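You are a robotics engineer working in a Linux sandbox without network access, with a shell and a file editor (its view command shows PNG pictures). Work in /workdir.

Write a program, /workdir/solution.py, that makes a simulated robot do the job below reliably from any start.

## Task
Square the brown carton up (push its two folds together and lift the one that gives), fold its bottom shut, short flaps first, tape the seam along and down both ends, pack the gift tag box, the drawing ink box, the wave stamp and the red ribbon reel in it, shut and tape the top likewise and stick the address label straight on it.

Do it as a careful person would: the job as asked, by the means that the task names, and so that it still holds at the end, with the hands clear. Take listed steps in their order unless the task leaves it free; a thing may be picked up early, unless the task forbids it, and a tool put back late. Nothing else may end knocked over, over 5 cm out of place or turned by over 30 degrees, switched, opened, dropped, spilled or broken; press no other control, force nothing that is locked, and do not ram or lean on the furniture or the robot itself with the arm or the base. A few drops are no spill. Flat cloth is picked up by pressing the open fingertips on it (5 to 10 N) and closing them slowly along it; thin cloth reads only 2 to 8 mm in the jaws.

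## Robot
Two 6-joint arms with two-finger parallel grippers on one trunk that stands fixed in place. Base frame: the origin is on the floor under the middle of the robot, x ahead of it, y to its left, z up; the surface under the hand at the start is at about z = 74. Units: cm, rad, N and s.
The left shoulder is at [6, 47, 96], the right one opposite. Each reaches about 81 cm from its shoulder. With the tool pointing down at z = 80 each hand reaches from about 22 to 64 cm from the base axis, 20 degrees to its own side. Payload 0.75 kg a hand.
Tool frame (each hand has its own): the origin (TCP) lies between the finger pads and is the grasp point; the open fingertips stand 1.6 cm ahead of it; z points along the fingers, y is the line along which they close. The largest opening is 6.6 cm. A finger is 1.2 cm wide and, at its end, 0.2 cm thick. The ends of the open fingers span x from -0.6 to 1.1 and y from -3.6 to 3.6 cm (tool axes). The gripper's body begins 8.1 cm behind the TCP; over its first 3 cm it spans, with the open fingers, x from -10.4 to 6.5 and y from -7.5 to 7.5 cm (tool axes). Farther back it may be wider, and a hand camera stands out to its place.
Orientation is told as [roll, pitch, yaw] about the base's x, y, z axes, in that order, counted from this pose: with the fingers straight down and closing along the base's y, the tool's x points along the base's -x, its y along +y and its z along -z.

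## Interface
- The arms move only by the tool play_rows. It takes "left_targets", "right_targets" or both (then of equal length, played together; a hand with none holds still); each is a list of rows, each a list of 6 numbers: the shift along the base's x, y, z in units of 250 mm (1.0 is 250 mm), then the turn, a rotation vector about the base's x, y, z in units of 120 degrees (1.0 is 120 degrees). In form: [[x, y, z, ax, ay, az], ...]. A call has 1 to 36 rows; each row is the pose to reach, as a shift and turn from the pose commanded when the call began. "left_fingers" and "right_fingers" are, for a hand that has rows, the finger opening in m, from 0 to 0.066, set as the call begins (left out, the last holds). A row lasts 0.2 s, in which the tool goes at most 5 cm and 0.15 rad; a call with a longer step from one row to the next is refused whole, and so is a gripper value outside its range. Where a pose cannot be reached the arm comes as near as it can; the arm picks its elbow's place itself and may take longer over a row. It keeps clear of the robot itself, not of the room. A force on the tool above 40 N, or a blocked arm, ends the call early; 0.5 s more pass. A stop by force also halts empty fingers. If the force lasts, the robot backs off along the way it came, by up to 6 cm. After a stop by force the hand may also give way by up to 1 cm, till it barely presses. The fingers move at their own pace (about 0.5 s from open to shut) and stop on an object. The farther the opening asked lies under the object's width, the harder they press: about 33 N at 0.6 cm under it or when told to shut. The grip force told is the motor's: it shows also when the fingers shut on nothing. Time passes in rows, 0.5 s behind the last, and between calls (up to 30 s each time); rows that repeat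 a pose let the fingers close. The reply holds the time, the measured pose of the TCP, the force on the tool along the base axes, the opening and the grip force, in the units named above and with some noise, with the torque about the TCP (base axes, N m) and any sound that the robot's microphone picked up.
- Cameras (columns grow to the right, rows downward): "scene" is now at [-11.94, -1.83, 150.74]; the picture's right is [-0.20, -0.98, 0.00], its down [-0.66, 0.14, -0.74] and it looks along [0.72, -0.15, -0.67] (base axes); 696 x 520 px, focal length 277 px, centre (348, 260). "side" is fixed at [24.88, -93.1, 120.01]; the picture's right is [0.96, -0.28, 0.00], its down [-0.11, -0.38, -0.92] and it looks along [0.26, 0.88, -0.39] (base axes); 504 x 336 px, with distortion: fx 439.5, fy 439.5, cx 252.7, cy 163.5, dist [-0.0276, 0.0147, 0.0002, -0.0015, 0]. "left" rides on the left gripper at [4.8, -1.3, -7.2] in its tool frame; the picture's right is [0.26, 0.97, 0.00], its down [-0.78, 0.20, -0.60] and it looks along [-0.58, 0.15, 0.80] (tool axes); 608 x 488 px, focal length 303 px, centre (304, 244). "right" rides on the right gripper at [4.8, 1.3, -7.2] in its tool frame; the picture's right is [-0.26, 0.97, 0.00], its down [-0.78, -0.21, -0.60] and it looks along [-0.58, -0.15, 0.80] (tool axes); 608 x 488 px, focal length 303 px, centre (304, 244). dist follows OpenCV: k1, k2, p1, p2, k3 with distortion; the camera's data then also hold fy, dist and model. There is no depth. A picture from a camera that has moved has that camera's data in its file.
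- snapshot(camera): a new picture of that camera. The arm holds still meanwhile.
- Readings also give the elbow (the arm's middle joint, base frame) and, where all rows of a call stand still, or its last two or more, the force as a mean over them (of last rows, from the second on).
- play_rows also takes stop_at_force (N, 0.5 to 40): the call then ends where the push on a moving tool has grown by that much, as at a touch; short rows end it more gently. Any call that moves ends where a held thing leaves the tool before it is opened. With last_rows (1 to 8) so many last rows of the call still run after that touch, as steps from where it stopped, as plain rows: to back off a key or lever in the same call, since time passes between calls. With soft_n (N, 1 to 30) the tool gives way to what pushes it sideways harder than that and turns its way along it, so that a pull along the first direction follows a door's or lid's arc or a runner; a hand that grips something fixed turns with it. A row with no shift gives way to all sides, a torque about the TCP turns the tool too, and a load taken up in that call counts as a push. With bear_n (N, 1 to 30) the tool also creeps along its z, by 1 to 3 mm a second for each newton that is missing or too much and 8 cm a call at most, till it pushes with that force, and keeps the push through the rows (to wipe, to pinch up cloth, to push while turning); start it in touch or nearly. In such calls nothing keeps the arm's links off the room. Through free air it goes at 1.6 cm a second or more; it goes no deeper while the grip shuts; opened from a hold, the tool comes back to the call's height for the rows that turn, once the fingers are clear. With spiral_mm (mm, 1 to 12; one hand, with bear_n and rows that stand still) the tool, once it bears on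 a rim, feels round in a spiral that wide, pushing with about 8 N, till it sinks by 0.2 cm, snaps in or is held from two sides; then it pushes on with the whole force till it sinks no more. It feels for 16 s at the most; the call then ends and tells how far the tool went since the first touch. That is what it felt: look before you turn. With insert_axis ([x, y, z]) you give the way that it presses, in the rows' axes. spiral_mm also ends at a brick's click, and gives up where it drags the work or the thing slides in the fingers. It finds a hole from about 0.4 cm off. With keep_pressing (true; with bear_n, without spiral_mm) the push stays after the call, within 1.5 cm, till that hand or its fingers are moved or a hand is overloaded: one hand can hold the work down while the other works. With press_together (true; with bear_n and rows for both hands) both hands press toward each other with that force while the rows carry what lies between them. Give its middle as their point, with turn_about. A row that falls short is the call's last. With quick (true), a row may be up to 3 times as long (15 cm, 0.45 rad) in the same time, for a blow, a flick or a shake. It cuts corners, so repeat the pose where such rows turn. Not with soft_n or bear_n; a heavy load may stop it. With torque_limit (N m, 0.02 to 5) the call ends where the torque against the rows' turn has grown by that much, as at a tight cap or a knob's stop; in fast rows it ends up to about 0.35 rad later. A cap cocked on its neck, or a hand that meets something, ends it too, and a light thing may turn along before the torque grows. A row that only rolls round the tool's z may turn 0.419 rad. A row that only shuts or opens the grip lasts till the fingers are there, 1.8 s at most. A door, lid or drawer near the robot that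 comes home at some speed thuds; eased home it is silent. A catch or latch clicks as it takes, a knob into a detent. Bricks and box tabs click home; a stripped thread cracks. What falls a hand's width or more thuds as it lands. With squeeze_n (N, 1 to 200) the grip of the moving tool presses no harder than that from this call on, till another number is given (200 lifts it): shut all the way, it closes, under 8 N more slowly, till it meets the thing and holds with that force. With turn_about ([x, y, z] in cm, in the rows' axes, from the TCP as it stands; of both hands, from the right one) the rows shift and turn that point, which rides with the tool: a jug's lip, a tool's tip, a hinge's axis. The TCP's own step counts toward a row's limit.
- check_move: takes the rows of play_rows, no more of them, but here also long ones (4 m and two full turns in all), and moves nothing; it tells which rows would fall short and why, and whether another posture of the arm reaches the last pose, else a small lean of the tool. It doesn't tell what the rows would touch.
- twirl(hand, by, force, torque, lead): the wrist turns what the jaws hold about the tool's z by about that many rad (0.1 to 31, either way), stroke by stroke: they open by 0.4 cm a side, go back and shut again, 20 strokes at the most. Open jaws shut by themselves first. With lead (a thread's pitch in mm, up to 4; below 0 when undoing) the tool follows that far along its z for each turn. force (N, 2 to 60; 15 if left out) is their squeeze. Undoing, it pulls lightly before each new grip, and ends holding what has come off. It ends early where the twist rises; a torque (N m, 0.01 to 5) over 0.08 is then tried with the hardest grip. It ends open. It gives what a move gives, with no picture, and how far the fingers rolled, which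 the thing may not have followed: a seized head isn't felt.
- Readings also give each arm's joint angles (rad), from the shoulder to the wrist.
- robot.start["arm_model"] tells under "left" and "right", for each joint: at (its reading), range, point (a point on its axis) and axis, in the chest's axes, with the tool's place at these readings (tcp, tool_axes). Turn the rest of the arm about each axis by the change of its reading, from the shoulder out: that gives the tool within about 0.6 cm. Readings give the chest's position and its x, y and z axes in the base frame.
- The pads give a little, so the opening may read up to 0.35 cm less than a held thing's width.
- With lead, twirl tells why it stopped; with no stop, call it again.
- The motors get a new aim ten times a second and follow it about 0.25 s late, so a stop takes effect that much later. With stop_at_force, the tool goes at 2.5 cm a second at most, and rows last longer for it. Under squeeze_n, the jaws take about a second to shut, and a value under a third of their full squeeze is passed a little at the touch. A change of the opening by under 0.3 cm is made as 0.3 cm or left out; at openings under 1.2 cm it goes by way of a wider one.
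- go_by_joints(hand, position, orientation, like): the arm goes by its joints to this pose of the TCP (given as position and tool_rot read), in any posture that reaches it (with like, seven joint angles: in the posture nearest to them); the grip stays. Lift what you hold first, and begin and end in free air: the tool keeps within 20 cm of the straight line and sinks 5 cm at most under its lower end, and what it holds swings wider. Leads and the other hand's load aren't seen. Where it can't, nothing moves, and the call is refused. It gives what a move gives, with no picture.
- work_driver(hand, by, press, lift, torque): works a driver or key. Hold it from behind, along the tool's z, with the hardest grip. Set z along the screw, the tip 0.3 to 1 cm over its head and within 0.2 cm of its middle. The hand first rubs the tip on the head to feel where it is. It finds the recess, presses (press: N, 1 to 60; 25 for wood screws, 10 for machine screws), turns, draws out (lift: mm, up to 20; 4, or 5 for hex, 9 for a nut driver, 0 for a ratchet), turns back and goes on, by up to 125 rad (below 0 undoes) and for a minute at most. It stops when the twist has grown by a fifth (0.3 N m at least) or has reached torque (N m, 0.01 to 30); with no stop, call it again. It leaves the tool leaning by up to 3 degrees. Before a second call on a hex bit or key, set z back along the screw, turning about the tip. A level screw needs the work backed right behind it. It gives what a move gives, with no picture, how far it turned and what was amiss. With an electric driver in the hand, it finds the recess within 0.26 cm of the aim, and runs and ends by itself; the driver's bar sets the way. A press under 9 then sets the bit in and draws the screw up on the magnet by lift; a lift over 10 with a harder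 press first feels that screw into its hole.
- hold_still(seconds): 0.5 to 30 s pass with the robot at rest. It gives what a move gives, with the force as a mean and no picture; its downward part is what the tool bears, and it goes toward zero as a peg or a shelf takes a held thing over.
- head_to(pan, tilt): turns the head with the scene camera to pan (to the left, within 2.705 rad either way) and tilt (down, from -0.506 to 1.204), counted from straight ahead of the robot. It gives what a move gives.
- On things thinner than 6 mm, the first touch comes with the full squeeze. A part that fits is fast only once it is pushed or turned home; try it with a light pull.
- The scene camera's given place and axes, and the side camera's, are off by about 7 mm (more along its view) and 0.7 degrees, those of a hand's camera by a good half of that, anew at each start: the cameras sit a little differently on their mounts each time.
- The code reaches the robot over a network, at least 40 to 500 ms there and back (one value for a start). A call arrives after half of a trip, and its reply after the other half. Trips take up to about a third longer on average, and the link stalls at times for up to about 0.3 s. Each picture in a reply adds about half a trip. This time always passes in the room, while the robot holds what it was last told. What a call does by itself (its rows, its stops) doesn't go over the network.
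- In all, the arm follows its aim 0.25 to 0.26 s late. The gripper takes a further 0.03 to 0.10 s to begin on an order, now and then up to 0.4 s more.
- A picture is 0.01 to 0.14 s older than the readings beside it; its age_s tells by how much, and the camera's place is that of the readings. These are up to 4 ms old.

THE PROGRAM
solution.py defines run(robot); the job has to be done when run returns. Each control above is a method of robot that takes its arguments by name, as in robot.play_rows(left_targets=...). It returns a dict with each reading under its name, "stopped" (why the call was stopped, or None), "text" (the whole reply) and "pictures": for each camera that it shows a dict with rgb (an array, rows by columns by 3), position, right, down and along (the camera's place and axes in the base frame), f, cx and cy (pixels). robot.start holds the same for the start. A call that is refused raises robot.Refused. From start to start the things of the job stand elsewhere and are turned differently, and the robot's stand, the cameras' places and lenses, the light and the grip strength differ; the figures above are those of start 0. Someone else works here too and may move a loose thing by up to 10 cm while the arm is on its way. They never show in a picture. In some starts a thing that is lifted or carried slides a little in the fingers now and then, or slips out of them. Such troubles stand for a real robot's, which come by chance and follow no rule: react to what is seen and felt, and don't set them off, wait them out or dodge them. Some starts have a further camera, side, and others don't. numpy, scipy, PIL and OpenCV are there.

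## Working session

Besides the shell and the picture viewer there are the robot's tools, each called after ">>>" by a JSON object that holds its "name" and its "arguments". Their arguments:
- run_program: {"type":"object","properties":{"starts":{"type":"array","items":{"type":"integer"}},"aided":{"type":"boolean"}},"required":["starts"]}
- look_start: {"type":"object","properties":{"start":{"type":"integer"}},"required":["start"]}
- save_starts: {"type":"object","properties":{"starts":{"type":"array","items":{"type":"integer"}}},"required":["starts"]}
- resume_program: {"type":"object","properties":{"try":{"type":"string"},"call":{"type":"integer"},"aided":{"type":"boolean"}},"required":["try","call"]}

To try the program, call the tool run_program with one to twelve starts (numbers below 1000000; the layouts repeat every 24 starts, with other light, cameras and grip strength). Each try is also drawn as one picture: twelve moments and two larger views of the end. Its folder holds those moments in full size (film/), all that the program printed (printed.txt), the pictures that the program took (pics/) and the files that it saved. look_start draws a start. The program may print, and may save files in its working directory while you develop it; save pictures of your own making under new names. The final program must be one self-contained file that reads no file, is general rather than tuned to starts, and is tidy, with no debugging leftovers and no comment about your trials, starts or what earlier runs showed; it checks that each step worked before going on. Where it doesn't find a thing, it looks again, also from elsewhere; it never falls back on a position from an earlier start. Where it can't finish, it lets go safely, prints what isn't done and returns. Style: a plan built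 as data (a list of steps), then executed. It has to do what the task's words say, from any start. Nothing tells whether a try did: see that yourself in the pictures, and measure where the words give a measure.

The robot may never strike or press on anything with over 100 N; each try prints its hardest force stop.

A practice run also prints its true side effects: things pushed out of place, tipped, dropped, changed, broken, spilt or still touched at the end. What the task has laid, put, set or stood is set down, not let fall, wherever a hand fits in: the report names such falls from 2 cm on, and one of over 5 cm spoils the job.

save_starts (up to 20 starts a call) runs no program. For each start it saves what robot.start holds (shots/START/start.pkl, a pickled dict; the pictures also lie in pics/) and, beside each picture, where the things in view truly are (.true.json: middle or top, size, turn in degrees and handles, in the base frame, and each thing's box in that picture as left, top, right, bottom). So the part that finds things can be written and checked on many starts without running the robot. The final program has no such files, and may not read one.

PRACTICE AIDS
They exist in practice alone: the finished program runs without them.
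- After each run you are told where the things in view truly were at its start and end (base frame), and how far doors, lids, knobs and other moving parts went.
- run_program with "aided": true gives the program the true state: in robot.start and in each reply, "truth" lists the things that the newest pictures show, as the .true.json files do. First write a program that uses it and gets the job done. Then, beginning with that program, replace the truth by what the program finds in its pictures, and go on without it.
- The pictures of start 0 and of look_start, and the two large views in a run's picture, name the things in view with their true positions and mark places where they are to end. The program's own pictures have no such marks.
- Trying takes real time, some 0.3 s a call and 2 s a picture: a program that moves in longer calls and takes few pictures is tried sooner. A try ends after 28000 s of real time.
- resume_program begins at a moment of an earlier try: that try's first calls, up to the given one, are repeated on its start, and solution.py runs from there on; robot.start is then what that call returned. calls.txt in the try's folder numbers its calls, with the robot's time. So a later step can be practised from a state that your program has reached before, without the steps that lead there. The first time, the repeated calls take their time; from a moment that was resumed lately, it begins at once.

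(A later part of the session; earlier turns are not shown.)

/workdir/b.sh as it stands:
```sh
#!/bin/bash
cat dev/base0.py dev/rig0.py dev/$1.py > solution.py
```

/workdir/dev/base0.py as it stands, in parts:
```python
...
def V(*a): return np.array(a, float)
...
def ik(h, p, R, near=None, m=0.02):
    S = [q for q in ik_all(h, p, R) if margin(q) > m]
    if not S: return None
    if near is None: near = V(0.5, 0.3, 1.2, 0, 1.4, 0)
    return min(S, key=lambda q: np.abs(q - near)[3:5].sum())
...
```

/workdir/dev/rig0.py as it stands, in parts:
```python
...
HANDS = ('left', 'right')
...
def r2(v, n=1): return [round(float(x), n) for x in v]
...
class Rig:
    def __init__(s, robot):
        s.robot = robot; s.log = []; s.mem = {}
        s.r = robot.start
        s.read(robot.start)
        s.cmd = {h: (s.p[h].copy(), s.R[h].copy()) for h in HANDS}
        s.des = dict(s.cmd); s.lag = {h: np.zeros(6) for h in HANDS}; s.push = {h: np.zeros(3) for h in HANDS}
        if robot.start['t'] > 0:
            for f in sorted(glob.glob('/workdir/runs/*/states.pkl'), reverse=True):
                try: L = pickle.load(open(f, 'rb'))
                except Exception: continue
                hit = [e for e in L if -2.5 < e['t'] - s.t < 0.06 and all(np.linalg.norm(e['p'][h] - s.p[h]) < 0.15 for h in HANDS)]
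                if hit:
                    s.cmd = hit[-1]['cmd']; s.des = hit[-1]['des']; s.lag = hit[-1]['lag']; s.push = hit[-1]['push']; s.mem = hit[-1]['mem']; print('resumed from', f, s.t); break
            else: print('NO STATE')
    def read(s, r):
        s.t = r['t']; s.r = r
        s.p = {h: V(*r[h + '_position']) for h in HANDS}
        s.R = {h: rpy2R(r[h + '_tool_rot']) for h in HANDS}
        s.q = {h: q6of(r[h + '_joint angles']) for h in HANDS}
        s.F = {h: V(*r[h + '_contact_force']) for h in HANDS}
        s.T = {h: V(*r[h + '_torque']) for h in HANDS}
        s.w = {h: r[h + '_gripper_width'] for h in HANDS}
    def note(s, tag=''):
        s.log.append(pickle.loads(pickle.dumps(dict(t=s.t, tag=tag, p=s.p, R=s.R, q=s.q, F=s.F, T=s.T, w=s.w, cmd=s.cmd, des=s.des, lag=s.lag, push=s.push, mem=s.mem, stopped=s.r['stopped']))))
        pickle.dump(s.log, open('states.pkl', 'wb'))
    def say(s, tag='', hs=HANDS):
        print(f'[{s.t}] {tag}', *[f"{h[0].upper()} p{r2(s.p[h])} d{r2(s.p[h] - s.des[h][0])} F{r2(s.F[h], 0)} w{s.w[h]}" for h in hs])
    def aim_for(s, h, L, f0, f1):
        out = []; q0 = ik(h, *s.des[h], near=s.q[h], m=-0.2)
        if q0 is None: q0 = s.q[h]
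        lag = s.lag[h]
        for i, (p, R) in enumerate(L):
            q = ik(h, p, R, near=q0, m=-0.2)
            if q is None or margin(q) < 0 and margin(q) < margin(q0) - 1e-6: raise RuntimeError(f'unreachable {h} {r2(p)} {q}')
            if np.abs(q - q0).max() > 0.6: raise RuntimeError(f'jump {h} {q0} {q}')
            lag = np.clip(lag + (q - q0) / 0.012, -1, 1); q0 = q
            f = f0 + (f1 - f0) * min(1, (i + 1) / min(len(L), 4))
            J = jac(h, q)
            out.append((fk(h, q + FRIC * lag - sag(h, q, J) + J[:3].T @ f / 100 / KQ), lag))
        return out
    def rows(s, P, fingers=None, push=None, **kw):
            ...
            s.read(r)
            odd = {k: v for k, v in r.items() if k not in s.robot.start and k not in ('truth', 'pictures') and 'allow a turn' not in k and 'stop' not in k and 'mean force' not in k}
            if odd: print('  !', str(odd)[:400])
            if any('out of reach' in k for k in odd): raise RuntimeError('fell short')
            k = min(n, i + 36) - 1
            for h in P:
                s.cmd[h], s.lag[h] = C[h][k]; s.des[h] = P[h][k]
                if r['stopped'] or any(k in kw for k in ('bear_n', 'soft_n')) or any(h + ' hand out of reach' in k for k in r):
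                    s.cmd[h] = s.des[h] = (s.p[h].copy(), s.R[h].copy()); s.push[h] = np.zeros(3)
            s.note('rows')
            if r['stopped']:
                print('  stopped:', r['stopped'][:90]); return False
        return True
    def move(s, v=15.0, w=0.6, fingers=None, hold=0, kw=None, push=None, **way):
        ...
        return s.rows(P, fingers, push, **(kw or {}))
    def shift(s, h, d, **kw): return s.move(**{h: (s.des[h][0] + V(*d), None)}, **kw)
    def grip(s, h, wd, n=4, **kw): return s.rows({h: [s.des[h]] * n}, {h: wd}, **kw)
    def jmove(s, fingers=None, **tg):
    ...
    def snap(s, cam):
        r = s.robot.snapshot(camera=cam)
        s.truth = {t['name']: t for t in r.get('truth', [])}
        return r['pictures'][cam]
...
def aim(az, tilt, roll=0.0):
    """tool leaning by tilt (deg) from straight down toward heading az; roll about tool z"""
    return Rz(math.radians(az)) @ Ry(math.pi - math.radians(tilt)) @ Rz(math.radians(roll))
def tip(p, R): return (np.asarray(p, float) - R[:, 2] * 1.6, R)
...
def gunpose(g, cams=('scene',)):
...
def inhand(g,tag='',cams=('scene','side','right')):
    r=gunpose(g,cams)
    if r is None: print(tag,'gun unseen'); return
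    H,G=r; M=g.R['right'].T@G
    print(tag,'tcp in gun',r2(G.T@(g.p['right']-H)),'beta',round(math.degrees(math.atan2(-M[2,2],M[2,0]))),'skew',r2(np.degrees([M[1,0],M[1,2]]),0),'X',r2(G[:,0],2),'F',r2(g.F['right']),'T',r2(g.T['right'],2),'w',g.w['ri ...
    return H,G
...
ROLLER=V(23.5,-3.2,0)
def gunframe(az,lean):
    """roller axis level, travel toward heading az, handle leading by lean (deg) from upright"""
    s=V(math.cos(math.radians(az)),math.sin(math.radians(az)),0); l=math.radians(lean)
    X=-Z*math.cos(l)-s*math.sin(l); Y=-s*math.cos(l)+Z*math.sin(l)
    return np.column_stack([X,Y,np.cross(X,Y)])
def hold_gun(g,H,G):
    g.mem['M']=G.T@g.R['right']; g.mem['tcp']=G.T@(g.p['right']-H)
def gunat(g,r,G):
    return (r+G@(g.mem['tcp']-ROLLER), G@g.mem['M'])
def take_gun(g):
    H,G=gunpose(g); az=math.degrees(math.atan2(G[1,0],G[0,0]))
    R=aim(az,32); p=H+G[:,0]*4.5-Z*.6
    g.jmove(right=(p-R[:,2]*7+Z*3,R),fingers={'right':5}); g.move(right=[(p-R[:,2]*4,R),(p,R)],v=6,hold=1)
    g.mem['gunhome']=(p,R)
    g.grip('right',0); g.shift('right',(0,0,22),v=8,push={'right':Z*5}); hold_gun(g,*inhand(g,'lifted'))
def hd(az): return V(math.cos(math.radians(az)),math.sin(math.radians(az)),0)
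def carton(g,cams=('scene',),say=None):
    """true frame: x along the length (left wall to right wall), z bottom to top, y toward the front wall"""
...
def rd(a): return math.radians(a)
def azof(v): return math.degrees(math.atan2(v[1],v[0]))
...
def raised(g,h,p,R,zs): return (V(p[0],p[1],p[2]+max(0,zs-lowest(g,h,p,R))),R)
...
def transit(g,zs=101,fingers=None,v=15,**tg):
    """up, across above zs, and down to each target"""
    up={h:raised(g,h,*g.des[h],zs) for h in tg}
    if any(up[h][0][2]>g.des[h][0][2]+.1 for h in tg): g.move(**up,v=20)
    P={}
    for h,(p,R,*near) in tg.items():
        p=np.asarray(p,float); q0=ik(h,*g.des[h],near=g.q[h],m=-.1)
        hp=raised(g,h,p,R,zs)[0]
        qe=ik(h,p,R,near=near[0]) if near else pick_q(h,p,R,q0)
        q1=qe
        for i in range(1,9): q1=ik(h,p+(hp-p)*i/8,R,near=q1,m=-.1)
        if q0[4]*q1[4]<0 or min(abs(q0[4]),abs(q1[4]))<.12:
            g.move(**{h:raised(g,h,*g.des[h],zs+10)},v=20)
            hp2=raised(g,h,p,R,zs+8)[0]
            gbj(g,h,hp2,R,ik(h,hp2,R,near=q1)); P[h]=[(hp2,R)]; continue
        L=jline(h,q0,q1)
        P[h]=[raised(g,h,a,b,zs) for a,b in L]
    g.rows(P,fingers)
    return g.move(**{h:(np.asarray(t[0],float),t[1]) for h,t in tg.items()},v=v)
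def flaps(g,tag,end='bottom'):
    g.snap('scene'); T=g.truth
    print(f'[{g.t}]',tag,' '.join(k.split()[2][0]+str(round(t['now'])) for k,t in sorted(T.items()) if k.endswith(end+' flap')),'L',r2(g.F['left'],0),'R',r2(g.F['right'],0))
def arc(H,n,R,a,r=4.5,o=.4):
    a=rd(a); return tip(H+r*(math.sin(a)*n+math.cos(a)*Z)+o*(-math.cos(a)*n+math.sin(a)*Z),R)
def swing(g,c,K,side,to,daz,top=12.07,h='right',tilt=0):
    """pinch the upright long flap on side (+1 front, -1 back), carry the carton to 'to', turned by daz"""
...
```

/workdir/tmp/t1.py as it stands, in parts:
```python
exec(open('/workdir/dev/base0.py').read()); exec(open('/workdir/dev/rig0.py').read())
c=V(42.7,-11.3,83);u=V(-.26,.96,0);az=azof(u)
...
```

>>> {"name": "resume_program", "arguments": {"try": "033_start3", "call": 156, "aided": true}}

```text
start 3: the program ran to its end; ended at 236 s after 41 calls; force stops 0; side effects: none; picture: runs/035_start3/film.png
truly, at the start (base frame, cm): brown carton middle [44.0, -13.2, 74.2], turned -66.0 degrees; gift tag box middle [34.9, 10.6, 75.5], turned -77.0 degrees; brown carton inside top [39.9, -15.0, 81.3], turned -66.0 degrees; drawing ink box middle [36.0, 21.9, 76.7], turned 27.0 degrees; wave stamp middle [53.1, 9.3, 75.3], turned -143.0 degrees; red ribbon reel middle [55.3, 19.8, 75.2], turned -104.0 degrees; address label middle [64.1, 14.3, 81.5], turned -85.0 degrees; brown carton left bottom flap middle [35.2, -13.8, 74.8], turned to 0.0 degrees (shut 90.0, open 0.0); brown carton left wall middle [42.8, -10.5, 74.8], turned to 2.0 degrees (shut 90.0, open 0.0); brown carton front bottom flap middle [36.1, -16.7, 74.2], turned to 0.0 degrees (shut 90.0, open 0.0); brown carton left top flap middle [50.3, -7.1, 74.8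], turned to 0.0 degrees (shut 90.0, open 0.0); brown carton front top flap middle [51.9, -9.7, 74.2], turned to 0.0 degrees (shut 90.0, open 0.0); brown carton back bottom flap middle [41.7, -29.5, 75.1], turned to 0.0 degrees (shut 90.0, open 0.0); brown carton back wall middle [49.6, -26.0, 75.1], turned to 178.0 degrees (shut 90.0, open 0.0); brown carton back top flap middle [57.5, -22.6, 75.1], turned to 0.0 degrees (shut 90.0, open 0.0); blue tape gun middle [54.5, -46.7, 76.9], turned 22.0 degrees
truly, at the end (base frame, cm): brown carton middle [36.5, -13.8, 86.1], turned -70.0 degrees; gift tag box middle [34.9, 10.6, 75.5], turned -77.0 degrees; brown carton inside top [43.3, -11.3, 90.6], turned -70.0 degrees; drawing ink box middle [36.0, 21.9, 76.7], turned 27.0 degrees; wave stamp middle [53.1, 9.3, 75.3], turned -143.0 degrees; red ribbon reel middle [55.3, 19.8, 75.2], turned -104.0 degrees; address label middle [64.1, 14.3, 81.5], turned -85.0 degrees; brown carton left bottom flap middle [40.9, -5.4, 91.7], turned to 75.5 degrees (shut 90.0, open 0.0); brown carton back bottom flap middle [50.3, -9.5, 94.8], turned to -0.7 degrees (shut 90.0, open 0.0); brown carton front bottom flap middle [36.4, -13.8, 94.8], turned to -1.4 degrees (shut 90.0, open 0.0); brown carton left wall middle [39.9, -2.1, 86.1], turned to 87.2 degrees (shut 90.0, open 0.0); brown carton back wall middle [50.2, -9.5, 86.1], turned to 92.8 degrees (shut 90.0, open 0.0); brown carton right bottom flap middle [45.8, -17.8, 90.8], turned to 90.1 degrees (shut 90.0, open 0.0); brown carton left top flap middle [39.9, -2.1, 77.9], turned to 0.0 degrees (shut 90.0, open 0.0); brown carton right wall middle [46.9, -21.2, 86.1], turned to 87.2 degrees (shut 90.0, open 0.0); brown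 carton back top flap middle [50.2, -9.5, 77.5], turned to 1.0 degrees (shut 90.0, open 0.0)
truly, parts that move: brown carton left bottom flap turns from 90 (shut) to 0 (open) degrees: 0 at the start, 0 to 131.7 on the way, 75.5 at the end; brown carton left wall turns from 90 (shut) to 0 (open) degrees: 2 at the start, 2 to 87.9 on the way, 87.2 at the end; brown carton front bottom flap turns from 90 (shut) to 0 (open) degrees: 0 at the start, -1.5 to 0 on the way, -1.4 at the end; brown carton left top flap turns from 90 (shut) to 0 (open) degrees: 0 at the start, 0 to 0 on the way, 0 at the end; brown carton front top flap turns from 90 (shut) to 0 (open) degrees: 0 at the start, 0 to 0.9 on the way, 0.9 at the end; brown carton back bottom flap turns from 90 (shut) to 0 (open) degrees: 0 at the start, -0.8 to 0 on the way, -0.7 at the end; brown carton back wall turns from 90 (shut) to 0 (open) degrees: 178 at the start, 92.1 to 178 on the way, 92.8 at the end; brown carton back top flap turns from 90 (shut) to 0 (open) degrees: 0 at the start, 0 to 1.7 on the way, 1 at the end
resumed from /workdir/runs/033_start3/states.pkl 199.0
[199.0] start c [43.9, -11.4, 86.1] ex [0.31, -0.95, -0.0] ez [-0.0, 0.0, -1.0] th 87 {bb: -1, fb: -2, ft: 1, lb: 52, lt: 0, rb: 55} res 0.05
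[208.5] z0 b-1 f-2 l52 r88 L [3.0, -2.0, 1.0] R [1.0, 2.0, 4.0]
[210.0] z-3 b-1 f-2 l52 r124 L [2.0, -1.0, 0.0] R [0.0, 1.0, 6.0]
[211.2] w 4.5 4.51 0.8 b-1 f-2 l52 r128 L [3.0, -2.0, -0.0] R [-2.0, -2.0, 3.0]
  stopped: stopped in row 3 (right hand): the held thing left the tool; the commanded pose is now the
[212.8] w 3.5 3.36 1.6 b-1 f-1 l52 r138 L [-2.0, 0.0, -0.0] R [1.0, 1.0, 1.0]
[214.0] w 2.5 2.47 2.7 b-1 f-1 l52 r147 L [-1.0, -0.0, -0.0] R [6.0, 4.0, -1.0]
  stopped: stopped in row 2 (right hand): the held thing left the tool; the commanded pose is now the
[215.2] w 1.8 1.92 1.3 b-1 f-1 l52 r154 L [-1.0, 1.0, -0.0] R [2.0, 1.0, 2.0]
[220.9] out b-1 f-1 l52 r104 L [-1.0, 0.0, -0.0] R [2.0, 0.0, -2.0]
[226.3] z0 b-1 f-1 l81 r102 L [-1.0, -0.0, 0.0] R [3.0, 3.0, 4.0]
[227.7] z-3 b-1 f-1 l118 r90 L [-0.0, -0.0, 1.0] R [0.0, 2.0, 6.0]
[229.0] w 4.5 4.51 0.7 b-1 f-1 l121 r90 L [1.0, 1.0, 0.0] R [4.0, 7.0, 4.0]
[230.3] w 3.2 3.31 3.2 b-1 f-1 l132 r90 L [0.0, 0.0, 1.0] R [-5.0, -7.0, -0.0]
[236.1] out b-1 f-1 l76 r90 L [-0.0, 0.0, -0.0] R [-4.0, -6.0, -3.0]
[236.1] end c [43.4, -11.6, 86.1] ex [0.34, -0.94, -0.0] ez [0.0, 0.0, -1.0] th 87 {bb: -1, bt: 1, fb: -1, lb: 76, lt: 0, rb: 90} res 0.05
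```

```bash
cd /workdir && cat >> dev/rig0.py <<'EOF'
def peg(g,c,K,sg,hz=4.68):
    n=-K[:,0]*sg; H=c-n*10.17+Z*hz
    R=aim(azof(K[:,0])+90,8)
    at=lambda w,z: tip(H+n*(w/2-.2-max(0,w-4.5))+Z*z+hd(azof(K[:,0])+90)*1.2,R)
    transit(g,zs=H[2]+9,right=at(5.5,6),fingers={'right':5.5})
    g.move(right=at(5.5,-3.5),v=6)
    for w in (3.5,1.8): g.move(right=at(w,-3.5),fingers={'right':w},hold=2)
    g.move(right=at(w,-3.5),hold=10)
    g.move(right=at(5.5,-3.5),fingers={'right':5.5},hold=1)
    g.move(right=at(5.5,6),v=10)
def pairfold(g,c,d,half,hz,r=4.8,dw=15):
    """d: level unit vector from the right hand to the left"""
    n={'right':d,'left':-d}; H={h:c-n[h]*half+Z*hz for h in n}
    R={h:aim(azof(n[h]),52) for h in n}
    def at(As,**k): return {h:[arc(H[h],n[h],R[h],a,**k) for a in As] for h in n}
    transit(g,zs=c[2]+hz+9,**{h:arc(H[h],n[h],R[h],0,5,3) for h in n},fingers={'right':6.6,'left':6.6})
    g.move(**at(np.linspace(0,94,9),r=r),v=6,hold=dw); flaps(g,'folded')
    g.move(**at([70,45],r=r,o=1.5),v=8); flaps(g,'let go')
EOF
cat > dev/e1.py <<'EOF'
def run(robot):
    g=Rig(robot)
    c,K,th=carton(g,say='start')
    g.move(left=(g.des['left'][0]+V(-3,14,12),None))
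    for sg in (1,-1):
        peg(g,c,K,sg); c,K,th=carton(g,say='pegged')
    swing(g,c,K,1,(43,-8),0-azof(K[:,0]))
    c,K,th=carton(g,say='swung')
    pairfold(g,c,-K[:,1],7.175,5.07)
    c,K,th=carton(g,say='long')
    g.move(right=(g.des['right'][0]+V(0,-10,10),None))
    R=aim(azof(K[:,0])-32,45); P=c-K[:,0]*4+Z*5.25
    transit(g,left=tip(P+Z*7,R),fingers={'left':6.6})
    g.move(left=tip(P,R),v=4,push={'left':-Z*10},hold=2); flaps(g,'held'); g.say()
    c,K,th=carton(g,('scene','side'),say='held')
    g.move(right=(V(45,-50,100),aim(20,20)))
    take_gun(g); g.mem['gun']=True; g.note()
EOF
./b.sh e1
```

```text
(no output)
```

>>> {"name": "resume_program", "arguments": {"try": "033_start3", "call": 156, "aided": true}}

```text
start 3: the program crashed; ended at 268 s after 49 calls; force stops 0; side effects: carton left bottom is still touched; carton back bottom is still touched; carton front bottom is still touched; picture: runs/036_start3/film.png
truly, at the start (base frame, cm): brown carton middle [44.0, -13.2, 74.2], turned -66.0 degrees; gift tag box middle [34.9, 10.6, 75.5], turned -77.0 degrees; brown carton inside top [39.9, -15.0, 81.3], turned -66.0 degrees; drawing ink box middle [36.0, 21.9, 76.7], turned 27.0 degrees; wave stamp middle [53.1, 9.3, 75.3], turned -143.0 degrees; red ribbon reel middle [55.3, 19.8, 75.2], turned -104.0 degrees; address label middle [64.1, 14.3, 81.5], turned -85.0 degrees; brown carton left bottom flap middle [35.2, -13.8, 74.8], turned to 0.0 degrees (shut 90.0, open 0.0); brown carton left wall middle [42.8, -10.5, 74.8], turned to 2.0 degrees (shut 90.0, open 0.0); brown carton front bottom flap middle [36.1, -16.7, 74.2], turned to 0.0 degrees (shut 90.0, open 0.0); brown carton left top flap middle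 [50.3, -7.1, 74.8], turned to 0.0 degrees (shut 90.0, open 0.0); brown carton front top flap middle [51.9, -9.7, 74.2], turned to 0.0 degrees (shut 90.0, open 0.0); brown carton back bottom flap middle [41.7, -29.5, 75.1], turned to 0.0 degrees (shut 90.0, open 0.0); brown carton back wall middle [49.6, -26.0, 75.1], turned to 178.0 degrees (shut 90.0, open 0.0); brown carton back top flap middle [57.5, -22.6, 75.1], turned to 0.0 degrees (shut 90.0, open 0.0); blue tape gun middle [54.5, -46.7, 76.9], turned 22.0 degrees
truly, at the end (base frame, cm): brown carton middle [42.3, -15.5, 87.3], turned 0.0 degrees; gift tag box middle [34.9, 10.6, 75.5], turned -77.0 degrees; brown carton inside top [42.4, -7.9, 90.9], turned 0.0 degrees; drawing ink box middle [36.0, 21.9, 76.7], turned 27.0 degrees; wave stamp middle [53.1, 9.3, 75.3], turned -143.0 degrees; red ribbon reel middle [55.3, 19.8, 75.2], turned -104.0 degrees; address label middle [64.1, 14.3, 81.5], turned -85.0 degrees; brown carton front bottom flap middle [42.3, -12.5, 94.9], turned to 37.4 degrees (shut 90.0, open 0.0); brown carton left bottom flap middle [36.0, -8.0, 91.1], turned to 89.9 degrees (shut 90.0, open 0.0); brown carton left wall middle [32.5, -8.4, 86.4], turned to 87.6 degrees (shut 90.0, open 0.0); brown carton back bottom flap middle [42.9, -3.8, 92.4], turned to 67.3 degrees (shut 90.0, open 0.0); brown carton right bottom flap middle [49.3, -7.8, 91.1], turned to 89.9 degrees (shut 90.0, open 0.0); brown carton front top flap middle [42.3, -16.5, 78.7], turned to 0.6 degrees (shut 90.0, open 0.0); brown carton back wall middle [43.0, -1.3, 85.6], turned to 92.4 degrees (shut 90.0, open 0.0); brown carton left top flap middle [32.5, -9.3, 78.2], turned to 0.8 degrees (shut 90.0,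 open 0.0); brown carton back top flap middle [43.0, -3.2, 77.3], turned to 16.4 degrees (shut 90.0, open 0.0)
truly, parts that move: brown carton left bottom flap turns from 90 (shut) to 0 (open) degrees: 0 at the start, 0 to 150 on the way, 89.9 at the end; brown carton left wall turns from 90 (shut) to 0 (open) degrees: 2 at the start, 2 to 88.3 on the way, 87.6 at the end; brown carton front bottom flap turns from 90 (shut) to 0 (open) degrees: 0 at the start, -1.5 to 75.9 on the way, 37.4 at the end; brown carton left top flap turns from 90 (shut) to 0 (open) degrees: 0 at the start, 0 to 0.8 on the way, 0.8 at the end; brown carton front top flap turns from 90 (shut) to 0 (open) degrees: 0 at the start, 0 to 2.8 on the way, 0.6 at the end; brown carton back bottom flap turns from 90 (shut) to 0 (open) degrees: 0 at the start, -0.8 to 67.3 on the way, 67.3 at the end; brown carton back wall turns from 90 (shut) to 0 (open) degrees: 178 at the start, 91.7 to 178 on the way, 92.4 at the end; brown carton back top flap turns from 90 (shut) to 0 (open) degrees: 0 at the start, -1 to 16.4 on the way, 16.4 at the end
resumed from /workdir/runs/033_start3/states.pkl 199.0
[199.0] start c [43.9, -11.4, 86.1] ex [0.31, -0.95, -0.0] ez [-0.0, 0.0, -1.0] th 87 {bb: -1, fb: -2, ft: 1, lb: 52, lt: 0, rb: 55} res 0.05
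  stopped: stopped in row 3 (right hand): the held thing left the tool; the commanded pose is now the
[216.6] pegged c [43.4, -12.1, 86.1] ex [0.36, -0.93, 0.0] ez [0.0, 0.0, -1.0] th 88 {bb: -1, bt: 1, fb: -1, ft: 1, lb: 52, rb: 90} res 0.05
[229.9] pegged c [43.3, -11.4, 86.1] ex [0.36, -0.93, -0.0] ez [0.0, 0.0, -1.0] th 87 {bb: -1, bt: 1, fb: -1, lb: 90, lt: 0, rb: 90} res 0.05
[242.4] swung c [42.9, -8.1, 86.1] ex [1.0, -0.0, 0.0] ez [0.0, -0.0, -1.0] th 87 {bb: -1, fb: 1, ft: 0, lb: 89, rb: 90, rt: 0} res 0.07
[254.0] folded b3 f76 l89 r90 L [-3.0, 4.0, 0.0] R [0.0, 0.0, 4.0]
[255.4] let go b3 f41 l89 r90 L [6.0, -6.0, -1.0] R [4.0, 4.0, -2.0]
[255.4] long c [42.3, -14.0, 86.1] ex [1.0, -0.06, -0.0] ez [-0.0, 0.0, -1.0] th 87 {bb: 3, bt: 0, fb: 41, ft: 2, lb: 89, rb: 90} res 0.05
[264.4] held b67 f37 l90 r90 L [2.0, -7.0, 16.0] R [2.0, 0.0, -2.0]
[264.4]  L p[37.1, -13.6, 92.8] d[-0.3, -0.6, 0.3] F[2.0, -7.0, 16.0] w6.55 R p[43.0, -23.9, 107.5] d[0.2, 0.3, 0.9] F[2.0, 0.0, -2.0] w6.6
[264.4] held c [42.7, -8.4, 86.4] ex [1.0, -0.01, 0.0] ez [-0.0, -0.12, -0.99] th 88 {bb: 67, bt: 16, fb: 37, ft: 1, lb: 90, lt: 1, rb: 90} res 0.04
Traceback (most recent call last):
  File "solution.py", line 406, in run
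    take_gun(g); g.mem['gun']=True; g.note()
    ~~~~~~~~^^^
  File "solution.py", line 270, in take_gun
    H,G=gunpose(g); az=math.degrees(math.atan2(G[1,0],G[0,0]))
    ^^^
TypeError: cannot unpack non-iterable NoneType object
```

```bash
cd /workdir && grep -n "24[0-9]\.\|25[0-9]\." runs/036_start3/calls.txt | head -14; cat > dev/e1.py <<'EOF'
def run(robot):
    g=Rig(robot)
    c,K,th=carton(g,say='start')
    d=-K[:,1]; half=7.175; hz=5.07
    n={'right':d,'left':-d}; H={h:c-n[h]*half+Z*hz for h in n}
    R={h:aim(azof(n[h]),52) for h in n}
    def at(As,**k): return {h:[arc(H[h],n[h],R[h],a,**k) for a in As] for h in n}
    transit(g,zs=c[2]+hz+9,**{h:arc(H[h],n[h],R[h],0,5,3) for h in n},fingers={'right':6.6,'left':6.6})
    for a in (0,12,24,36,48,60):
        g.move(**at([a],r=5.3),v=6,hold=1); carton(g,say=a); g.say(); g.snap('side')
EOF
./b.sh e1
```

```text
184:184 240.3 s play_rows
185:185 241.5 s play_rows
186:186 242.4 s play_rows
187:187 242.5 s snapshot
188:188 243.2 s play_rows
189:189 247.2 s play_rows
190:190 248.2 s play_rows
191:191 254.0 s play_rows
192:192 254.0 s snapshot
193:193 255.4 s play_rows
194:194 255.5 s snapshot
195:195 255.5 s snapshot
196:196 257.1 s play_rows
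197:197 258.1 s play_rows
```

>>> {"name": "resume_program", "arguments": {"try": "036_start3", "call": 187, "aided": true}}

```text
start 3: the program ran to its end; ended at 255 s after 22 calls; force stops 0; side effects: carton back bottom is still touched; carton front bottom is still touched; picture: runs/037_start3/film.png
truly, at the start (base frame, cm): brown carton middle [44.0, -13.2, 74.2], turned -66.0 degrees; gift tag box middle [34.9, 10.6, 75.5], turned -77.0 degrees; brown carton inside top [39.9, -15.0, 81.3], turned -66.0 degrees; drawing ink box middle [36.0, 21.9, 76.7], turned 27.0 degrees; wave stamp middle [53.1, 9.3, 75.3], turned -143.0 degrees; red ribbon reel middle [55.3, 19.8, 75.2], turned -104.0 degrees; address label middle [64.1, 14.3, 81.5], turned -85.0 degrees; brown carton left bottom flap middle [35.2, -13.8, 74.8], turned to 0.0 degrees (shut 90.0, open 0.0); brown carton left wall middle [42.8, -10.5, 74.8], turned to 2.0 degrees (shut 90.0, open 0.0); brown carton front bottom flap middle [36.1, -16.7, 74.2], turned to 0.0 degrees (shut 90.0, open 0.0); brown carton left top flap middle [50.3, -7.1, 74.8], turned to 0.0 degrees (shut 90.0, open 0.0); brown carton front top flap middle [51.9, -9.7, 74.2], turned to 0.0 degrees (shut 90.0, open 0.0); brown carton back bottom flap middle [41.7, -29.5, 75.1], turned to 0.0 degrees (shut 90.0, open 0.0); brown carton back wall middle [49.6, -26.0, 75.1], turned to 178.0 degrees (shut 90.0, open 0.0); brown carton back top flap middle [57.5, -22.6, 75.1], turned to 0.0 degrees (shut 90.0, open 0.0); blue tape gun middle [54.5, -46.7, 76.9], turned 22.0 degrees
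truly, at the end (base frame, cm): brown carton middle [42.6, -15.7, 86.1], turned 0.0 degrees; gift tag box middle [34.9, 10.6, 75.5], turned -77.0 degrees; brown carton inside top [42.7, -8.6, 90.6], turned 0.0 degrees; drawing ink box middle [36.0, 21.9, 76.7], turned 27.0 degrees; wave stamp middle [53.1, 9.3, 75.3], turned -143.0 degrees; red ribbon reel middle [55.3, 19.8, 75.2], turned -104.0 degrees; address label middle [64.1, 14.3, 81.5], turned -85.0 degrees; brown carton back bottom flap middle [43.4, -4.0, 93.6], turned to 47.3 degrees (shut 90.0, open 0.0); brown carton front bottom flap middle [42.7, -12.9, 93.4], turned to 51.9 degrees (shut 90.0, open 0.0); brown carton right bottom flap middle [49.6, -8.5, 90.8], turned to 90.3 degrees (shut 90.0, open 0.0); brown carton back wall middle [43.4, -1.4, 86.1], turned to 92.7 degrees (shut 90.0, open 0.0); brown carton left bottom flap middle [36.4, -8.7, 90.9], turned to 88.7 degrees (shut 90.0, open 0.0); brown carton right wall middle [53.2, -8.6, 86.1], turned to 87.3 degrees (shut 90.0, open 0.0); brown carton left wall middle [32.8, -8.5, 86.1], turned to 87.3 degrees (shut 90.0, open 0.0); brown carton back top flap middle [43.4, -1.3, 77.5], turned to -0.6 degrees (shut 90.0, open 0.0); brown carton right top flap middle [53.2, -8.7, 77.9], turned to -0.0 degrees (shut 90.0, open 0.0)
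truly, parts that move: brown carton left bottom flap turns from 90 (shut) to 0 (open) degrees: 0 at the start, 0 to 150 on the way, 88.7 at the end; brown carton left wall turns from 90 (shut) to 0 (open) degrees: 2 at the start, 2 to 88.3 on the way, 87.3 at the end; brown carton front bottom flap turns from 90 (shut) to 0 (open) degrees: 0 at the start, -1.5 to 51.9 on the way, 51.9 at the end; brown carton left top flap turns from 90 (shut) to 0 (open) degrees: 0 at the start, 0 to 0 on the way, 0 at the end; brown carton front top flap turns from 90 (shut) to 0 (open) degrees: 0 at the start, 0 to 1.2 on the way, 1.2 at the end; brown carton back bottom flap turns from 90 (shut) to 0 (open) degrees: 0 at the start, -0.8 to 47.3 on the way, 47.3 at the end; brown carton back wall turns from 90 (shut) to 0 (open) degrees: 178 at the start, 91.7 to 178 on the way, 92.7 at the end; brown carton back top flap turns from 90 (shut) to 0 (open) degrees: 0 at the start, -0.6 to 1.7 on the way, -0.6 at the end
resumed from /workdir/runs/036_start3/states.pkl 242.5
[242.5] start c [42.9, -8.1, 86.1] ex [1.0, -0.0, 0.0] ez [0.0, -0.0, -1.0] th 87 {bb: -1, fb: 1, ft: 0, lb: 89, rb: 90, rt: 0} res 0.07
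[249.7] 0 c [43.0, -8.3, 86.1] ex [1.0, -0.01, 0.0] ez [0.0, 0.0, -1.0] th 87 {bb: 2, bt: 1, fb: 2, ft: 0, lb: 89, rb: 90} res 0.05
[249.7]  L p[43.3, 0.5, 97.3] d[0.3, -0.2, -0.1] F[-4.0, 6.0, 0.0] w6.6 R p[43.4, -17.1, 98.5] d[0.5, -0.1, 1.0] F[-3.0, -3.0, 1.0] w6.6
[250.8] 12 c [43.0, -8.4, 86.1] ex [1.0, -0.01, 0.0] ez [0.0, 0.0, -1.0] th 87 {bb: 7, bt: 1, fb: 8, ft: 0, lb: 89, rb: 90} res 0.05
[250.8]  L p[44.1, 0.0, 97.3] d[1.2, 0.4, -0.2] F[-5.0, 8.0, 1.0] w6.6 R p[43.8, -16.5, 98.5] d[0.9, -0.6, 1.1] F[-3.0, -5.0, 1.0] w6.6
[251.9] 24 c [43.0, -8.4, 86.1] ex [1.0, -0.01, 0.0] ez [0.0, 0.0, -1.0] th 87 {bb: 13, bt: 1, fb: 14, ft: 0, lb: 89, rb: 90} res 0.05
[251.9]  L p[44.6, -0.4, 97.1] d[1.7, 1.0, -0.1] F[-5.0, 10.0, 1.0] w6.6 R p[44.2, -15.9, 98.1] d[1.3, -1.1, 0.9] F[-3.0, -8.0, 1.0] w6.6
[253.0] 36 c [43.0, -8.5, 86.1] ex [1.0, -0.01, 0.0] ez [0.0, -0.0, -1.0] th 87 {bb: 20, bt: 0, fb: 26, ft: 1, lb: 89, rb: 90} res 0.05
[253.0]  L p[45.0, -1.1, 96.7] d[2.1, 1.4, 0.0] F[-4.0, 11.0, 2.0] w6.6 R p[44.3, -15.0, 97.6] d[1.4, -1.3, 0.9] F[-2.0, -8.0, 3.0] w6.6
[254.1] 48 c [43.0, -8.5, 86.1] ex [1.0, -0.01, 0.0] ez [0.0, 0.0, -1.0] th 87 {bb: 33, bt: 0, fb: 38, lb: 88, rb: 90, rt: 0} res 0.05
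[254.1]  L p[45.1, -1.9, 96.2] d[2.2, 1.4, 0.2] F[-3.0, 11.0, 3.0] w6.6 R p[44.3, -14.1, 97.1] d[1.5, -1.2, 1.0] F[-3.0, -9.0, 1.0] w6.6
[255.2] 60 c [43.0, -8.6, 86.1] ex [1.0, -0.01, 0.0] ez [0.0, 0.0, -1.0] th 87 {bb: 47, bt: -1, fb: 52, lb: 89, rb: 90, rt: 0} res 0.06
[255.2]  L p[45.1, -2.7, 95.6] d[2.2, 1.4, 0.5] F[-4.0, 13.0, 6.0] w6.6 R p[44.4, -13.4, 96.4] d[1.5, -1.2, 1.2] F[-3.0, -10.0, 4.0] w6.6
```

```bash
cd /workdir && python3 - <<'EOF'
s=open('/workdir/dev/rig0.py').read()
s=s.replace("s.robot = robot; s.log = []; s.mem = {}","s.robot = robot; s.log = []; s.mem = {}; s.bias={h:np.zeros(3) for h in HANDS}; s.used={h:np.zeros(3) for h in HANDS}")
s=s.replace("s.mem = hit[-1]['mem'];","s.mem = hit[-1]['mem']; s.bias=hit[-1].get('bias',s.bias); s.used={h:b.copy() for h,b in s.bias.items()};")
s=s.replace("push=s.push, mem=s.mem,","push=s.push, mem=s.mem, bias=s.bias,")
s=s.replace("q0 = ik(h, *s.des[h], near=s.q[h], m=-0.2)\n        if q0 is None: q0 = s.q[h]\n        lag","q0 = ik(h, s.des[h][0] + s.used[h], s.des[h][1], near=s.q[h], m=-0.2)\n        if q0 is None: q0 = s.q[h]\n        s.used[h] = s.bias[h].copy()\n        lag")
s=s.replace("q = ik(h, p, R, near=q0, m=-0.2)\n            if q is None or","q = ik(h, p + s.bias[h], R, near=q0, m=-0.2)\n            if q is None or")
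s=s.replace("s.cmd[h] = s.des[h] = (s.p[h].copy(), s.R[h].copy()); s.push[h] = np.zeros(3)","s.cmd[h] = s.des[h] = (s.p[h].copy(), s.R[h].copy()); s.push[h] = np.zeros(3); s.bias[h] = np.zeros(3); s.used[h] = np.zeros(3)")
s=s.replace("    def shift(s, h, d","""    def settle(s, *hs, tol=0.25):
        for i in range(2):
            bad = [h for h in hs if np.linalg.norm(s.des[h][0] - s.p[h]) > tol]
            if not bad: return
            for h in bad: s.bias[h] = s.bias[h] + 0.8 * np.clip(s.des[h][0] - s.p[h], -1.5, 1.5)
            s.rows({h: [s.des[h]] * 2 for h in bad})
    def shift(s, h, d""")
s=s.replace("    up={h:raised(g,h,*g.des[h],zs) for h in tg}\n","    up={h:raised(g,h,*g.des[h],zs) for h in tg}\n    for h in tg: g.bias[h]=np.zeros(3)\n")
s=s.replace("""    g.move(**at(np.linspace(0,94,9),r=r),v=6,hold=dw); flaps(g,'folded')
    g.move(**at([70,45],r=r,o=1.5),v=8); flaps(g,'let go')""","""    g.settle(*n); g.say('ready')
    def f(a): return {h:F*(n[h]*math.cos(rd(a))-Z*math.sin(rd(a))) for h in n}
    g.move(**at([0],r=r),v=6)
    g.move(**at([10,20,30,40,50],r=r),v=4,push=f(35)); flaps(g,'half'); g.say()
    g.move(**at([60,70,80,90,94],r=r),v=4,hold=dw,push=f(90)); flaps(g,'folded'); g.say()
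    g.move(**at([70,45],r=r,o=1.5),v=8,push={h:0*Z for h in n}); flaps(g,'let go')""").replace("def pairfold(g,c,d,half,hz,r=4.8,dw=15):","def pairfold(g,c,d,half,hz,r=5.3,dw=15,F=5):")
s=s.replace("def take_gun(g):\n    H,G=gunpose(g);","def take_gun(g):\n    H,G=gunpose(g,('right','scene','side'));")
open('/workdir/dev/rig0.py','w').write(s)
EOF
cat > dev/e1.py <<'EOF'
def run(robot):
    g=Rig(robot)
    c,K,th=carton(g,say='start')
    pairfold(g,c,-K[:,1],7.175,5.07)
    c,K,th=carton(g,say='long')
    g.move(right=(g.des['right'][0]+V(0,-10,10),None))
    R=aim(azof(K[:,0])-32,45); P=c-K[:,0]*4+Z*5.25
    transit(g,left=tip(P+Z*7,R),fingers={'left':6.6}); g.settle('left')
    g.move(left=tip(P,R),v=4,push={'left':-Z*10},hold=2); flaps(g,'held'); g.say()
    c,K,th=carton(g,('scene','side'),say='held')
    g.jmove(right=(V(40,-58,96),aim(0,20)))
    take_gun(g); g.mem['gun']=True; g.note()
EOF
./b.sh e1
```

```text
(no output)
```

>>> {"name": "resume_program", "arguments": {"try": "036_start3", "call": 187, "aided": true}}

```text
start 3: the program ran to its end; ended at 285 s after 31 calls; force stops 0; side effects: carton back bottom is still touched; carton front bottom is still touched; tape gun is still touched; picture: runs/038_start3/film.png
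truly, at the start (base frame, cm): brown carton middle [44.0, -13.2, 74.2], turned -66.0 degrees; gift tag box middle [34.9, 10.6, 75.5], turned -77.0 degrees; brown carton inside top [39.9, -15.0, 81.3], turned -66.0 degrees; drawing ink box middle [36.0, 21.9, 76.7], turned 27.0 degrees; wave stamp middle [53.1, 9.3, 75.3], turned -143.0 degrees; red ribbon reel middle [55.3, 19.8, 75.2], turned -104.0 degrees; address label middle [64.1, 14.3, 81.5], turned -85.0 degrees; brown carton left bottom flap middle [35.2, -13.8, 74.8], turned to 0.0 degrees (shut 90.0, open 0.0); brown carton left wall middle [42.8, -10.5, 74.8], turned to 2.0 degrees (shut 90.0, open 0.0); brown carton front bottom flap middle [36.1, -16.7, 74.2], turned to 0.0 degrees (shut 90.0, open 0.0); brown carton left top flap middle [50.3, -7.1, 74.8], turned to 0.0 degrees (shut 90.0, open 0.0); brown carton front top flap middle [51.9, -9.7, 74.2], turned to 0.0 degrees (shut 90.0, open 0.0); brown carton back bottom flap middle [41.7, -29.5, 75.1], turned to 0.0 degrees (shut 90.0, open 0.0); brown carton back wall middle [49.6, -26.0, 75.1], turned to 178.0 degrees (shut 90.0, open 0.0); brown carton back top flap middle [57.5, -22.6, 75.1], turned to 0.0 degrees (shut 90.0, open 0.0); blue tape gun middle [54.5, -46.7, 76.9], turned 22.0 degrees
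truly, at the end (base frame, cm): brown carton middle [42.6, -15.1, 86.1], turned 0.0 degrees; gift tag box middle [34.9, 10.6, 75.5], turned -77.0 degrees; brown carton inside top [42.6, -7.9, 90.6], turned 0.0 degrees; drawing ink box middle [36.0, 21.9, 76.7], turned 27.0 degrees; wave stamp middle [53.1, 9.3, 75.3], turned -143.0 degrees; red ribbon reel middle [55.3, 19.8, 75.2], turned -104.0 degrees; address label middle [64.1, 14.3, 81.5], turned -85.0 degrees; brown carton left bottom flap middle [36.3, -8.0, 90.8], turned to 90.0 degrees (shut 90.0, open 0.0); brown carton front bottom flap middle [42.6, -11.5, 91.2], turned to 90.3 degrees (shut 90.0, open 0.0); brown carton back bottom flap middle [43.3, -4.3, 91.2], turned to 90.3 degrees (shut 90.0, open 0.0); blue tape gun middle [51.3, -63.3, 97.9], turned 23.0 degrees; brown carton left wall middle [32.8, -7.9, 86.1], turned to 87.2 degrees (shut 90.0, open 0.0); brown carton back wall middle [43.3, -0.7, 86.1], turned to 92.8 degrees (shut 90.0, open 0.0); brown carton left top flap middle [32.8, -7.9, 77.9], turned to 0.0 degrees (shut 90.0, open 0.0); brown carton back top flap middle [43.3, -0.8, 77.5], turned to 0.7 degrees (shut 90.0, open 0.0); brown carton right top flap middle [53.1, -8.0, 77.9], turned to -0.0 degrees (shut 90.0, open 0.0)
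truly, parts that move: brown carton left bottom flap turns from 90 (shut) to 0 (open) degrees: 0 at the start, 0 to 90 on the way, 90 at the end; brown carton left wall turns from 90 (shut) to 0 (open) degrees: 2 at the start, 2 to 87.2 on the way, 87.2 at the end; brown carton front bottom flap turns from 90 (shut) to 0 (open) degrees: 0 at the start, 0 to 90.4 on the way, 90.3 at the end; brown carton left top flap turns from 90 (shut) to 0 (open) degrees: 0 at the start, 0 to 0 on the way, 0 at the end; brown carton front top flap turns from 90 (shut) to 0 (open) degrees: 0 at the start, 0 to 1.8 on the way, 1.6 at the end; brown carton back bottom flap turns from 90 (shut) to 0 (open) degrees: 0 at the start, -0.7 to 90.3 on the way, 90.3 at the end; brown carton back wall turns from 90 (shut) to 0 (open) degrees: 178 at the start, 92.8 to 178 on the way, 92.8 at the end; brown carton back top flap turns from 90 (shut) to 0 (open) degrees: 0 at the start, -0.9 to 0.9 on the way, 0.7 at the end
resumed from /workdir/runs/036_start3/states.pkl 242.5
[242.5] start c [42.9, -8.1, 86.1] ex [1.0, -0.0, 0.0] ez [0.0, -0.0, -1.0] th 87 {bb: -1, fb: 1, ft: 0, lb: 89, rb: 90, rt: 0} res 0.07
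[250.3] ready L p[42.9, 3.2, 96.8] d[0.0, -0.1, -0.4] F[2.0, -2.0, -0.0] w6.6 R p[43.0, -19.6, 97.4] d[0.1, 0.0, 0.2] F[1.0, -0.0, 2.0] w6.6
[254.0] half b42 f42 l89 r90 L [-4.0, 12.0, 5.0] R [-4.0, -10.0, 5.0]
[254.0]  L p[44.5, -2.0, 96.0] d[1.6, 1.5, 0.1] F[-4.0, 12.0, 5.0] w6.6 R p[43.7, -13.7, 96.3] d[0.8, -0.9, 0.4] F[-4.0, -10.0, 5.0] w6.6
[259.4] folded b90 f90 l90 r90 L [-1.0, 1.0, 13.0] R [0.0, -0.0, 17.0]
[259.4]  L p[43.1, -5.1, 93.4] d[0.2, -0.1, 1.2] F[-1.0, 1.0, 13.0] w6.6 R p[43.3, -10.8, 93.7] d[0.4, 0.5, 1.5] F[0.0, -0.0, 17.0] w6.6
[261.1] let go b51 f51 l89 r90 L [5.0, -6.0, -1.0] R [6.0, 3.0, -1.0]
[261.1] long c [43.0, -8.0, 86.1] ex [1.0, -0.0, 0.0] ez [0.0, 0.0, -1.0] th 87 {bb: 51, bt: 0, fb: 51, ft: 1, lb: 89, rb: 90} res 0.05
[272.2] held b90 f90 l90 r90 L [-1.0, -2.0, 15.0] R [1.0, -1.0, -1.0]
[272.2]  L p[37.5, -7.6, 93.0] d[-0.5, -0.3, 0.5] F[-1.0, -2.0, 15.0] w6.58 R p[43.0, -23.6, 107.4] d[0.2, 0.3, 0.4] F[1.0, -1.0, -1.0] w6.6
[272.2] held c [43.0, -7.9, 86.1] ex [1.0, -0.0, -0.0] ez [-0.0, -0.0, -1.0] th 87 {bb: 90, fb: 90, ft: 2, lb: 90, lt: 0, rb: 90} res 0.06
lifted tcp in gun [4.6, -0.3, -0.1] beta 51 skew [0.0, 2.0] X [0.92, 0.39, -0.1] F [2.0, -0.5, -6.5] T [-0.31, 0.21, -0.02] w 2.18
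```

```bash
cd /workdir && tail -3 runs/038_start3/calls.txt; cat > dev/e1.py <<'EOF'
def roller(g,cams=('scene','side')):
    r=gunpose(g,cams)
    if r is None: return None
    H,G=r; return H+G@ROLLER
def run(robot):
    g=Rig(robot)
    c,K,th=carton(g,say='start')
    s=-K[:,0]; az=azof(s); far=c-s*10.35+Z*5.25
    G=gunframe(az,4)
    p,R=gunat(g,far-s*4+Z*6,G)
    g.shift('right',(0,0,8))
    transit(g,zs=96,right=(p+V(0,-15,0),R),v=10); hold_gun(g,*inhand(g,'up',('scene','side')))
    def go(r,lean,**k): g.move(right=gunat(g,r,gunframe(az,lean)),**k)
    def st(tag):
        r=roller(g); print(tag,'roller-far',r2(r-far),'F',r2(g.F['right'],0),'d',r2(g.p['right']-g.des['right'][0]),[k for k in g.truth if 'tape' in k and 'gun' not in k]); g.snap('side')
    go(far-s*4+Z*3,4); go(far-s*3-Z*5,4,v=8); g.settle('right'); st('before')
    go(far-s*1.2-Z*5,4,v=3,push={'right':Z*5+s*4},hold=3); st('touch'); carton(g,say='')
    go(far-s*1.2-Z*2.5,4,v=3); st('up1')
    go(far-s*1.2,4,v=3); st('up2'); carton(g,say='')
    go(far-s*.85+Z*.85,8,v=3,push={'right':Z*1+s*3}); go(far+Z*1.2,12,v=3,push={'right':-Z*1+s*1}); st('corner')
    go(far+Z*1.2+s*5,20,v=3); st('top'); carton(g,say='')
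EOF
./b.sh e1
```

```text
216 281.8 s play_rows
217 285.4 s play_rows
218 285.4 s snapshot
```

>>> {"name": "resume_program", "arguments": {"try": "038_start3", "call": 218, "aided": true}}

```text
start 3: the program crashed; ended at 287 s after 2 calls; force stops 0; side effects: carton back bottom is still touched; carton front bottom is still touched; tape gun is still touched; picture: runs/039_start3/film.png
truly, at the start (base frame, cm): brown carton middle [44.0, -13.2, 74.2], turned -66.0 degrees; gift tag box middle [34.9, 10.6, 75.5], turned -77.0 degrees; brown carton inside top [39.9, -15.0, 81.3], turned -66.0 degrees; drawing ink box middle [36.0, 21.9, 76.7], turned 27.0 degrees; wave stamp middle [53.1, 9.3, 75.3], turned -143.0 degrees; red ribbon reel middle [55.3, 19.8, 75.2], turned -104.0 degrees; address label middle [64.1, 14.3, 81.5], turned -85.0 degrees; brown carton left bottom flap middle [35.2, -13.8, 74.8], turned to 0.0 degrees (shut 90.0, open 0.0); brown carton left wall middle [42.8, -10.5, 74.8], turned to 2.0 degrees (shut 90.0, open 0.0); brown carton front bottom flap middle [36.1, -16.7, 74.2], turned to 0.0 degrees (shut 90.0, open 0.0); brown carton left top flap middle [50.3, -7.1, 74.8], turned to 0.0 degrees (shut 90.0, open 0.0); brown carton front top flap middle [51.9, -9.7, 74.2], turned to 0.0 degrees (shut 90.0, open 0.0); brown carton back bottom flap middle [41.7, -29.5, 75.1], turned to 0.0 degrees (shut 90.0, open 0.0); brown carton back wall middle [49.6, -26.0, 75.1], turned to 178.0 degrees (shut 90.0, open 0.0); brown carton back top flap middle [57.5, -22.6, 75.1], turned to 0.0 degrees (shut 90.0, open 0.0); blue tape gun middle [54.5, -46.7, 76.9], turned 22.0 degrees
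truly, at the end (base frame, cm): brown carton middle [42.6, -15.1, 86.1], turned 0.0 degrees; gift tag box middle [34.9, 10.6, 75.5], turned -77.0 degrees; drawing ink box middle [36.0, 21.9, 76.7], turned 27.0 degrees; wave stamp middle [53.1, 9.3, 75.3], turned -143.0 degrees; red ribbon reel middle [55.3, 19.8, 75.2], turned -104.0 degrees; address label middle [64.1, 14.3, 81.5], turned -85.0 degrees; brown carton left bottom flap middle [36.3, -8.0, 90.8], turned to 90.0 degrees (shut 90.0, open 0.0); brown carton front bottom flap middle [42.6, -11.5, 91.2], turned to 90.3 degrees (shut 90.0, open 0.0); brown carton back bottom flap middle [43.3, -4.3, 91.2], turned to 90.3 degrees (shut 90.0, open 0.0); blue tape gun middle [51.3, -63.5, 106.0], turned 23.0 degrees; brown carton left wall middle [32.8, -7.9, 86.1], turned to 87.2 degrees (shut 90.0, open 0.0); brown carton back wall middle [43.3, -0.7, 86.1], turned to 92.8 degrees (shut 90.0, open 0.0); brown carton left top flap middle [32.8, -7.9, 77.9], turned to 0.0 degrees (shut 90.0, open 0.0); brown carton back top flap middle [43.3, -0.8, 77.5], turned to 0.7 degrees (shut 90.0, open 0.0); brown carton right top flap middle [53.1, -8.0, 77.9], turned to -0.0 degrees (shut 90.0, open 0.0); label feeder middle [66.7, 14.5, 77.7], turned -85.0 degrees
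truly, parts that move: brown carton left bottom flap turns from 90 (shut) to 0 (open) degrees: 0 at the start, 0 to 90 on the way, 90 at the end; brown carton left wall turns from 90 (shut) to 0 (open) degrees: 2 at the start, 2 to 87.2 on the way, 87.2 at the end; brown carton front bottom flap turns from 90 (shut) to 0 (open) degrees: 0 at the start, 0 to 90.4 on the way, 90.3 at the end; brown carton left top flap turns from 90 (shut) to 0 (open) degrees: 0 at the start, 0 to 0 on the way, 0 at the end; brown carton front top flap turns from 90 (shut) to 0 (open) degrees: 0 at the start, 0 to 1.8 on the way, 1.6 at the end; brown carton back bottom flap turns from 90 (shut) to 0 (open) degrees: 0 at the start, -0.7 to 90.3 on the way, 90.3 at the end; brown carton back wall turns from 90 (shut) to 0 (open) degrees: 178 at the start, 92.8 to 178 on the way, 92.8 at the end; brown carton back top flap turns from 90 (shut) to 0 (open) degrees: 0 at the start, -0.9 to 0.9 on the way, 0.7 at the end
resumed from /workdir/runs/038_start3/states.pkl 285.4
[285.4] start c [43.0, -7.9, 86.1] ex [1.0, -0.0, -0.0] ez [-0.0, 0.0, -1.0] th 87 {bb: 90, fb: 90, lb: 90, lt: 0, rb: 90} res 0.06
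Traceback (most recent call last):
  File "solution.py", line 413, in run
    transit(g,zs=96,right=(p+V(0,-15,0),R),v=10); hold_gun(g,*inhand(g,'up',('scene','side')))
    ~~~~~~~^^^^^^^^^^^^^^^^^^^^^^^^^^^^^^^^^^^^^
  File "solution.py", line 349, in transit
    qe=ik(h,p,R,near=near[0]) if near else pick_q(h,p,R,q0)
                                           ~~~~~~^^^^^^^^^^
  File "solution.py", line 332, in pick_q
    if not S: raise RuntimeError(f'no ik {h} {r2(p)}')
              ^^^^^^^^^^^^^^^^^^^^^^^^^^^^^^^^^^^^^^^^
RuntimeError: no ik right [58.8, -22.8, 116.4]
```

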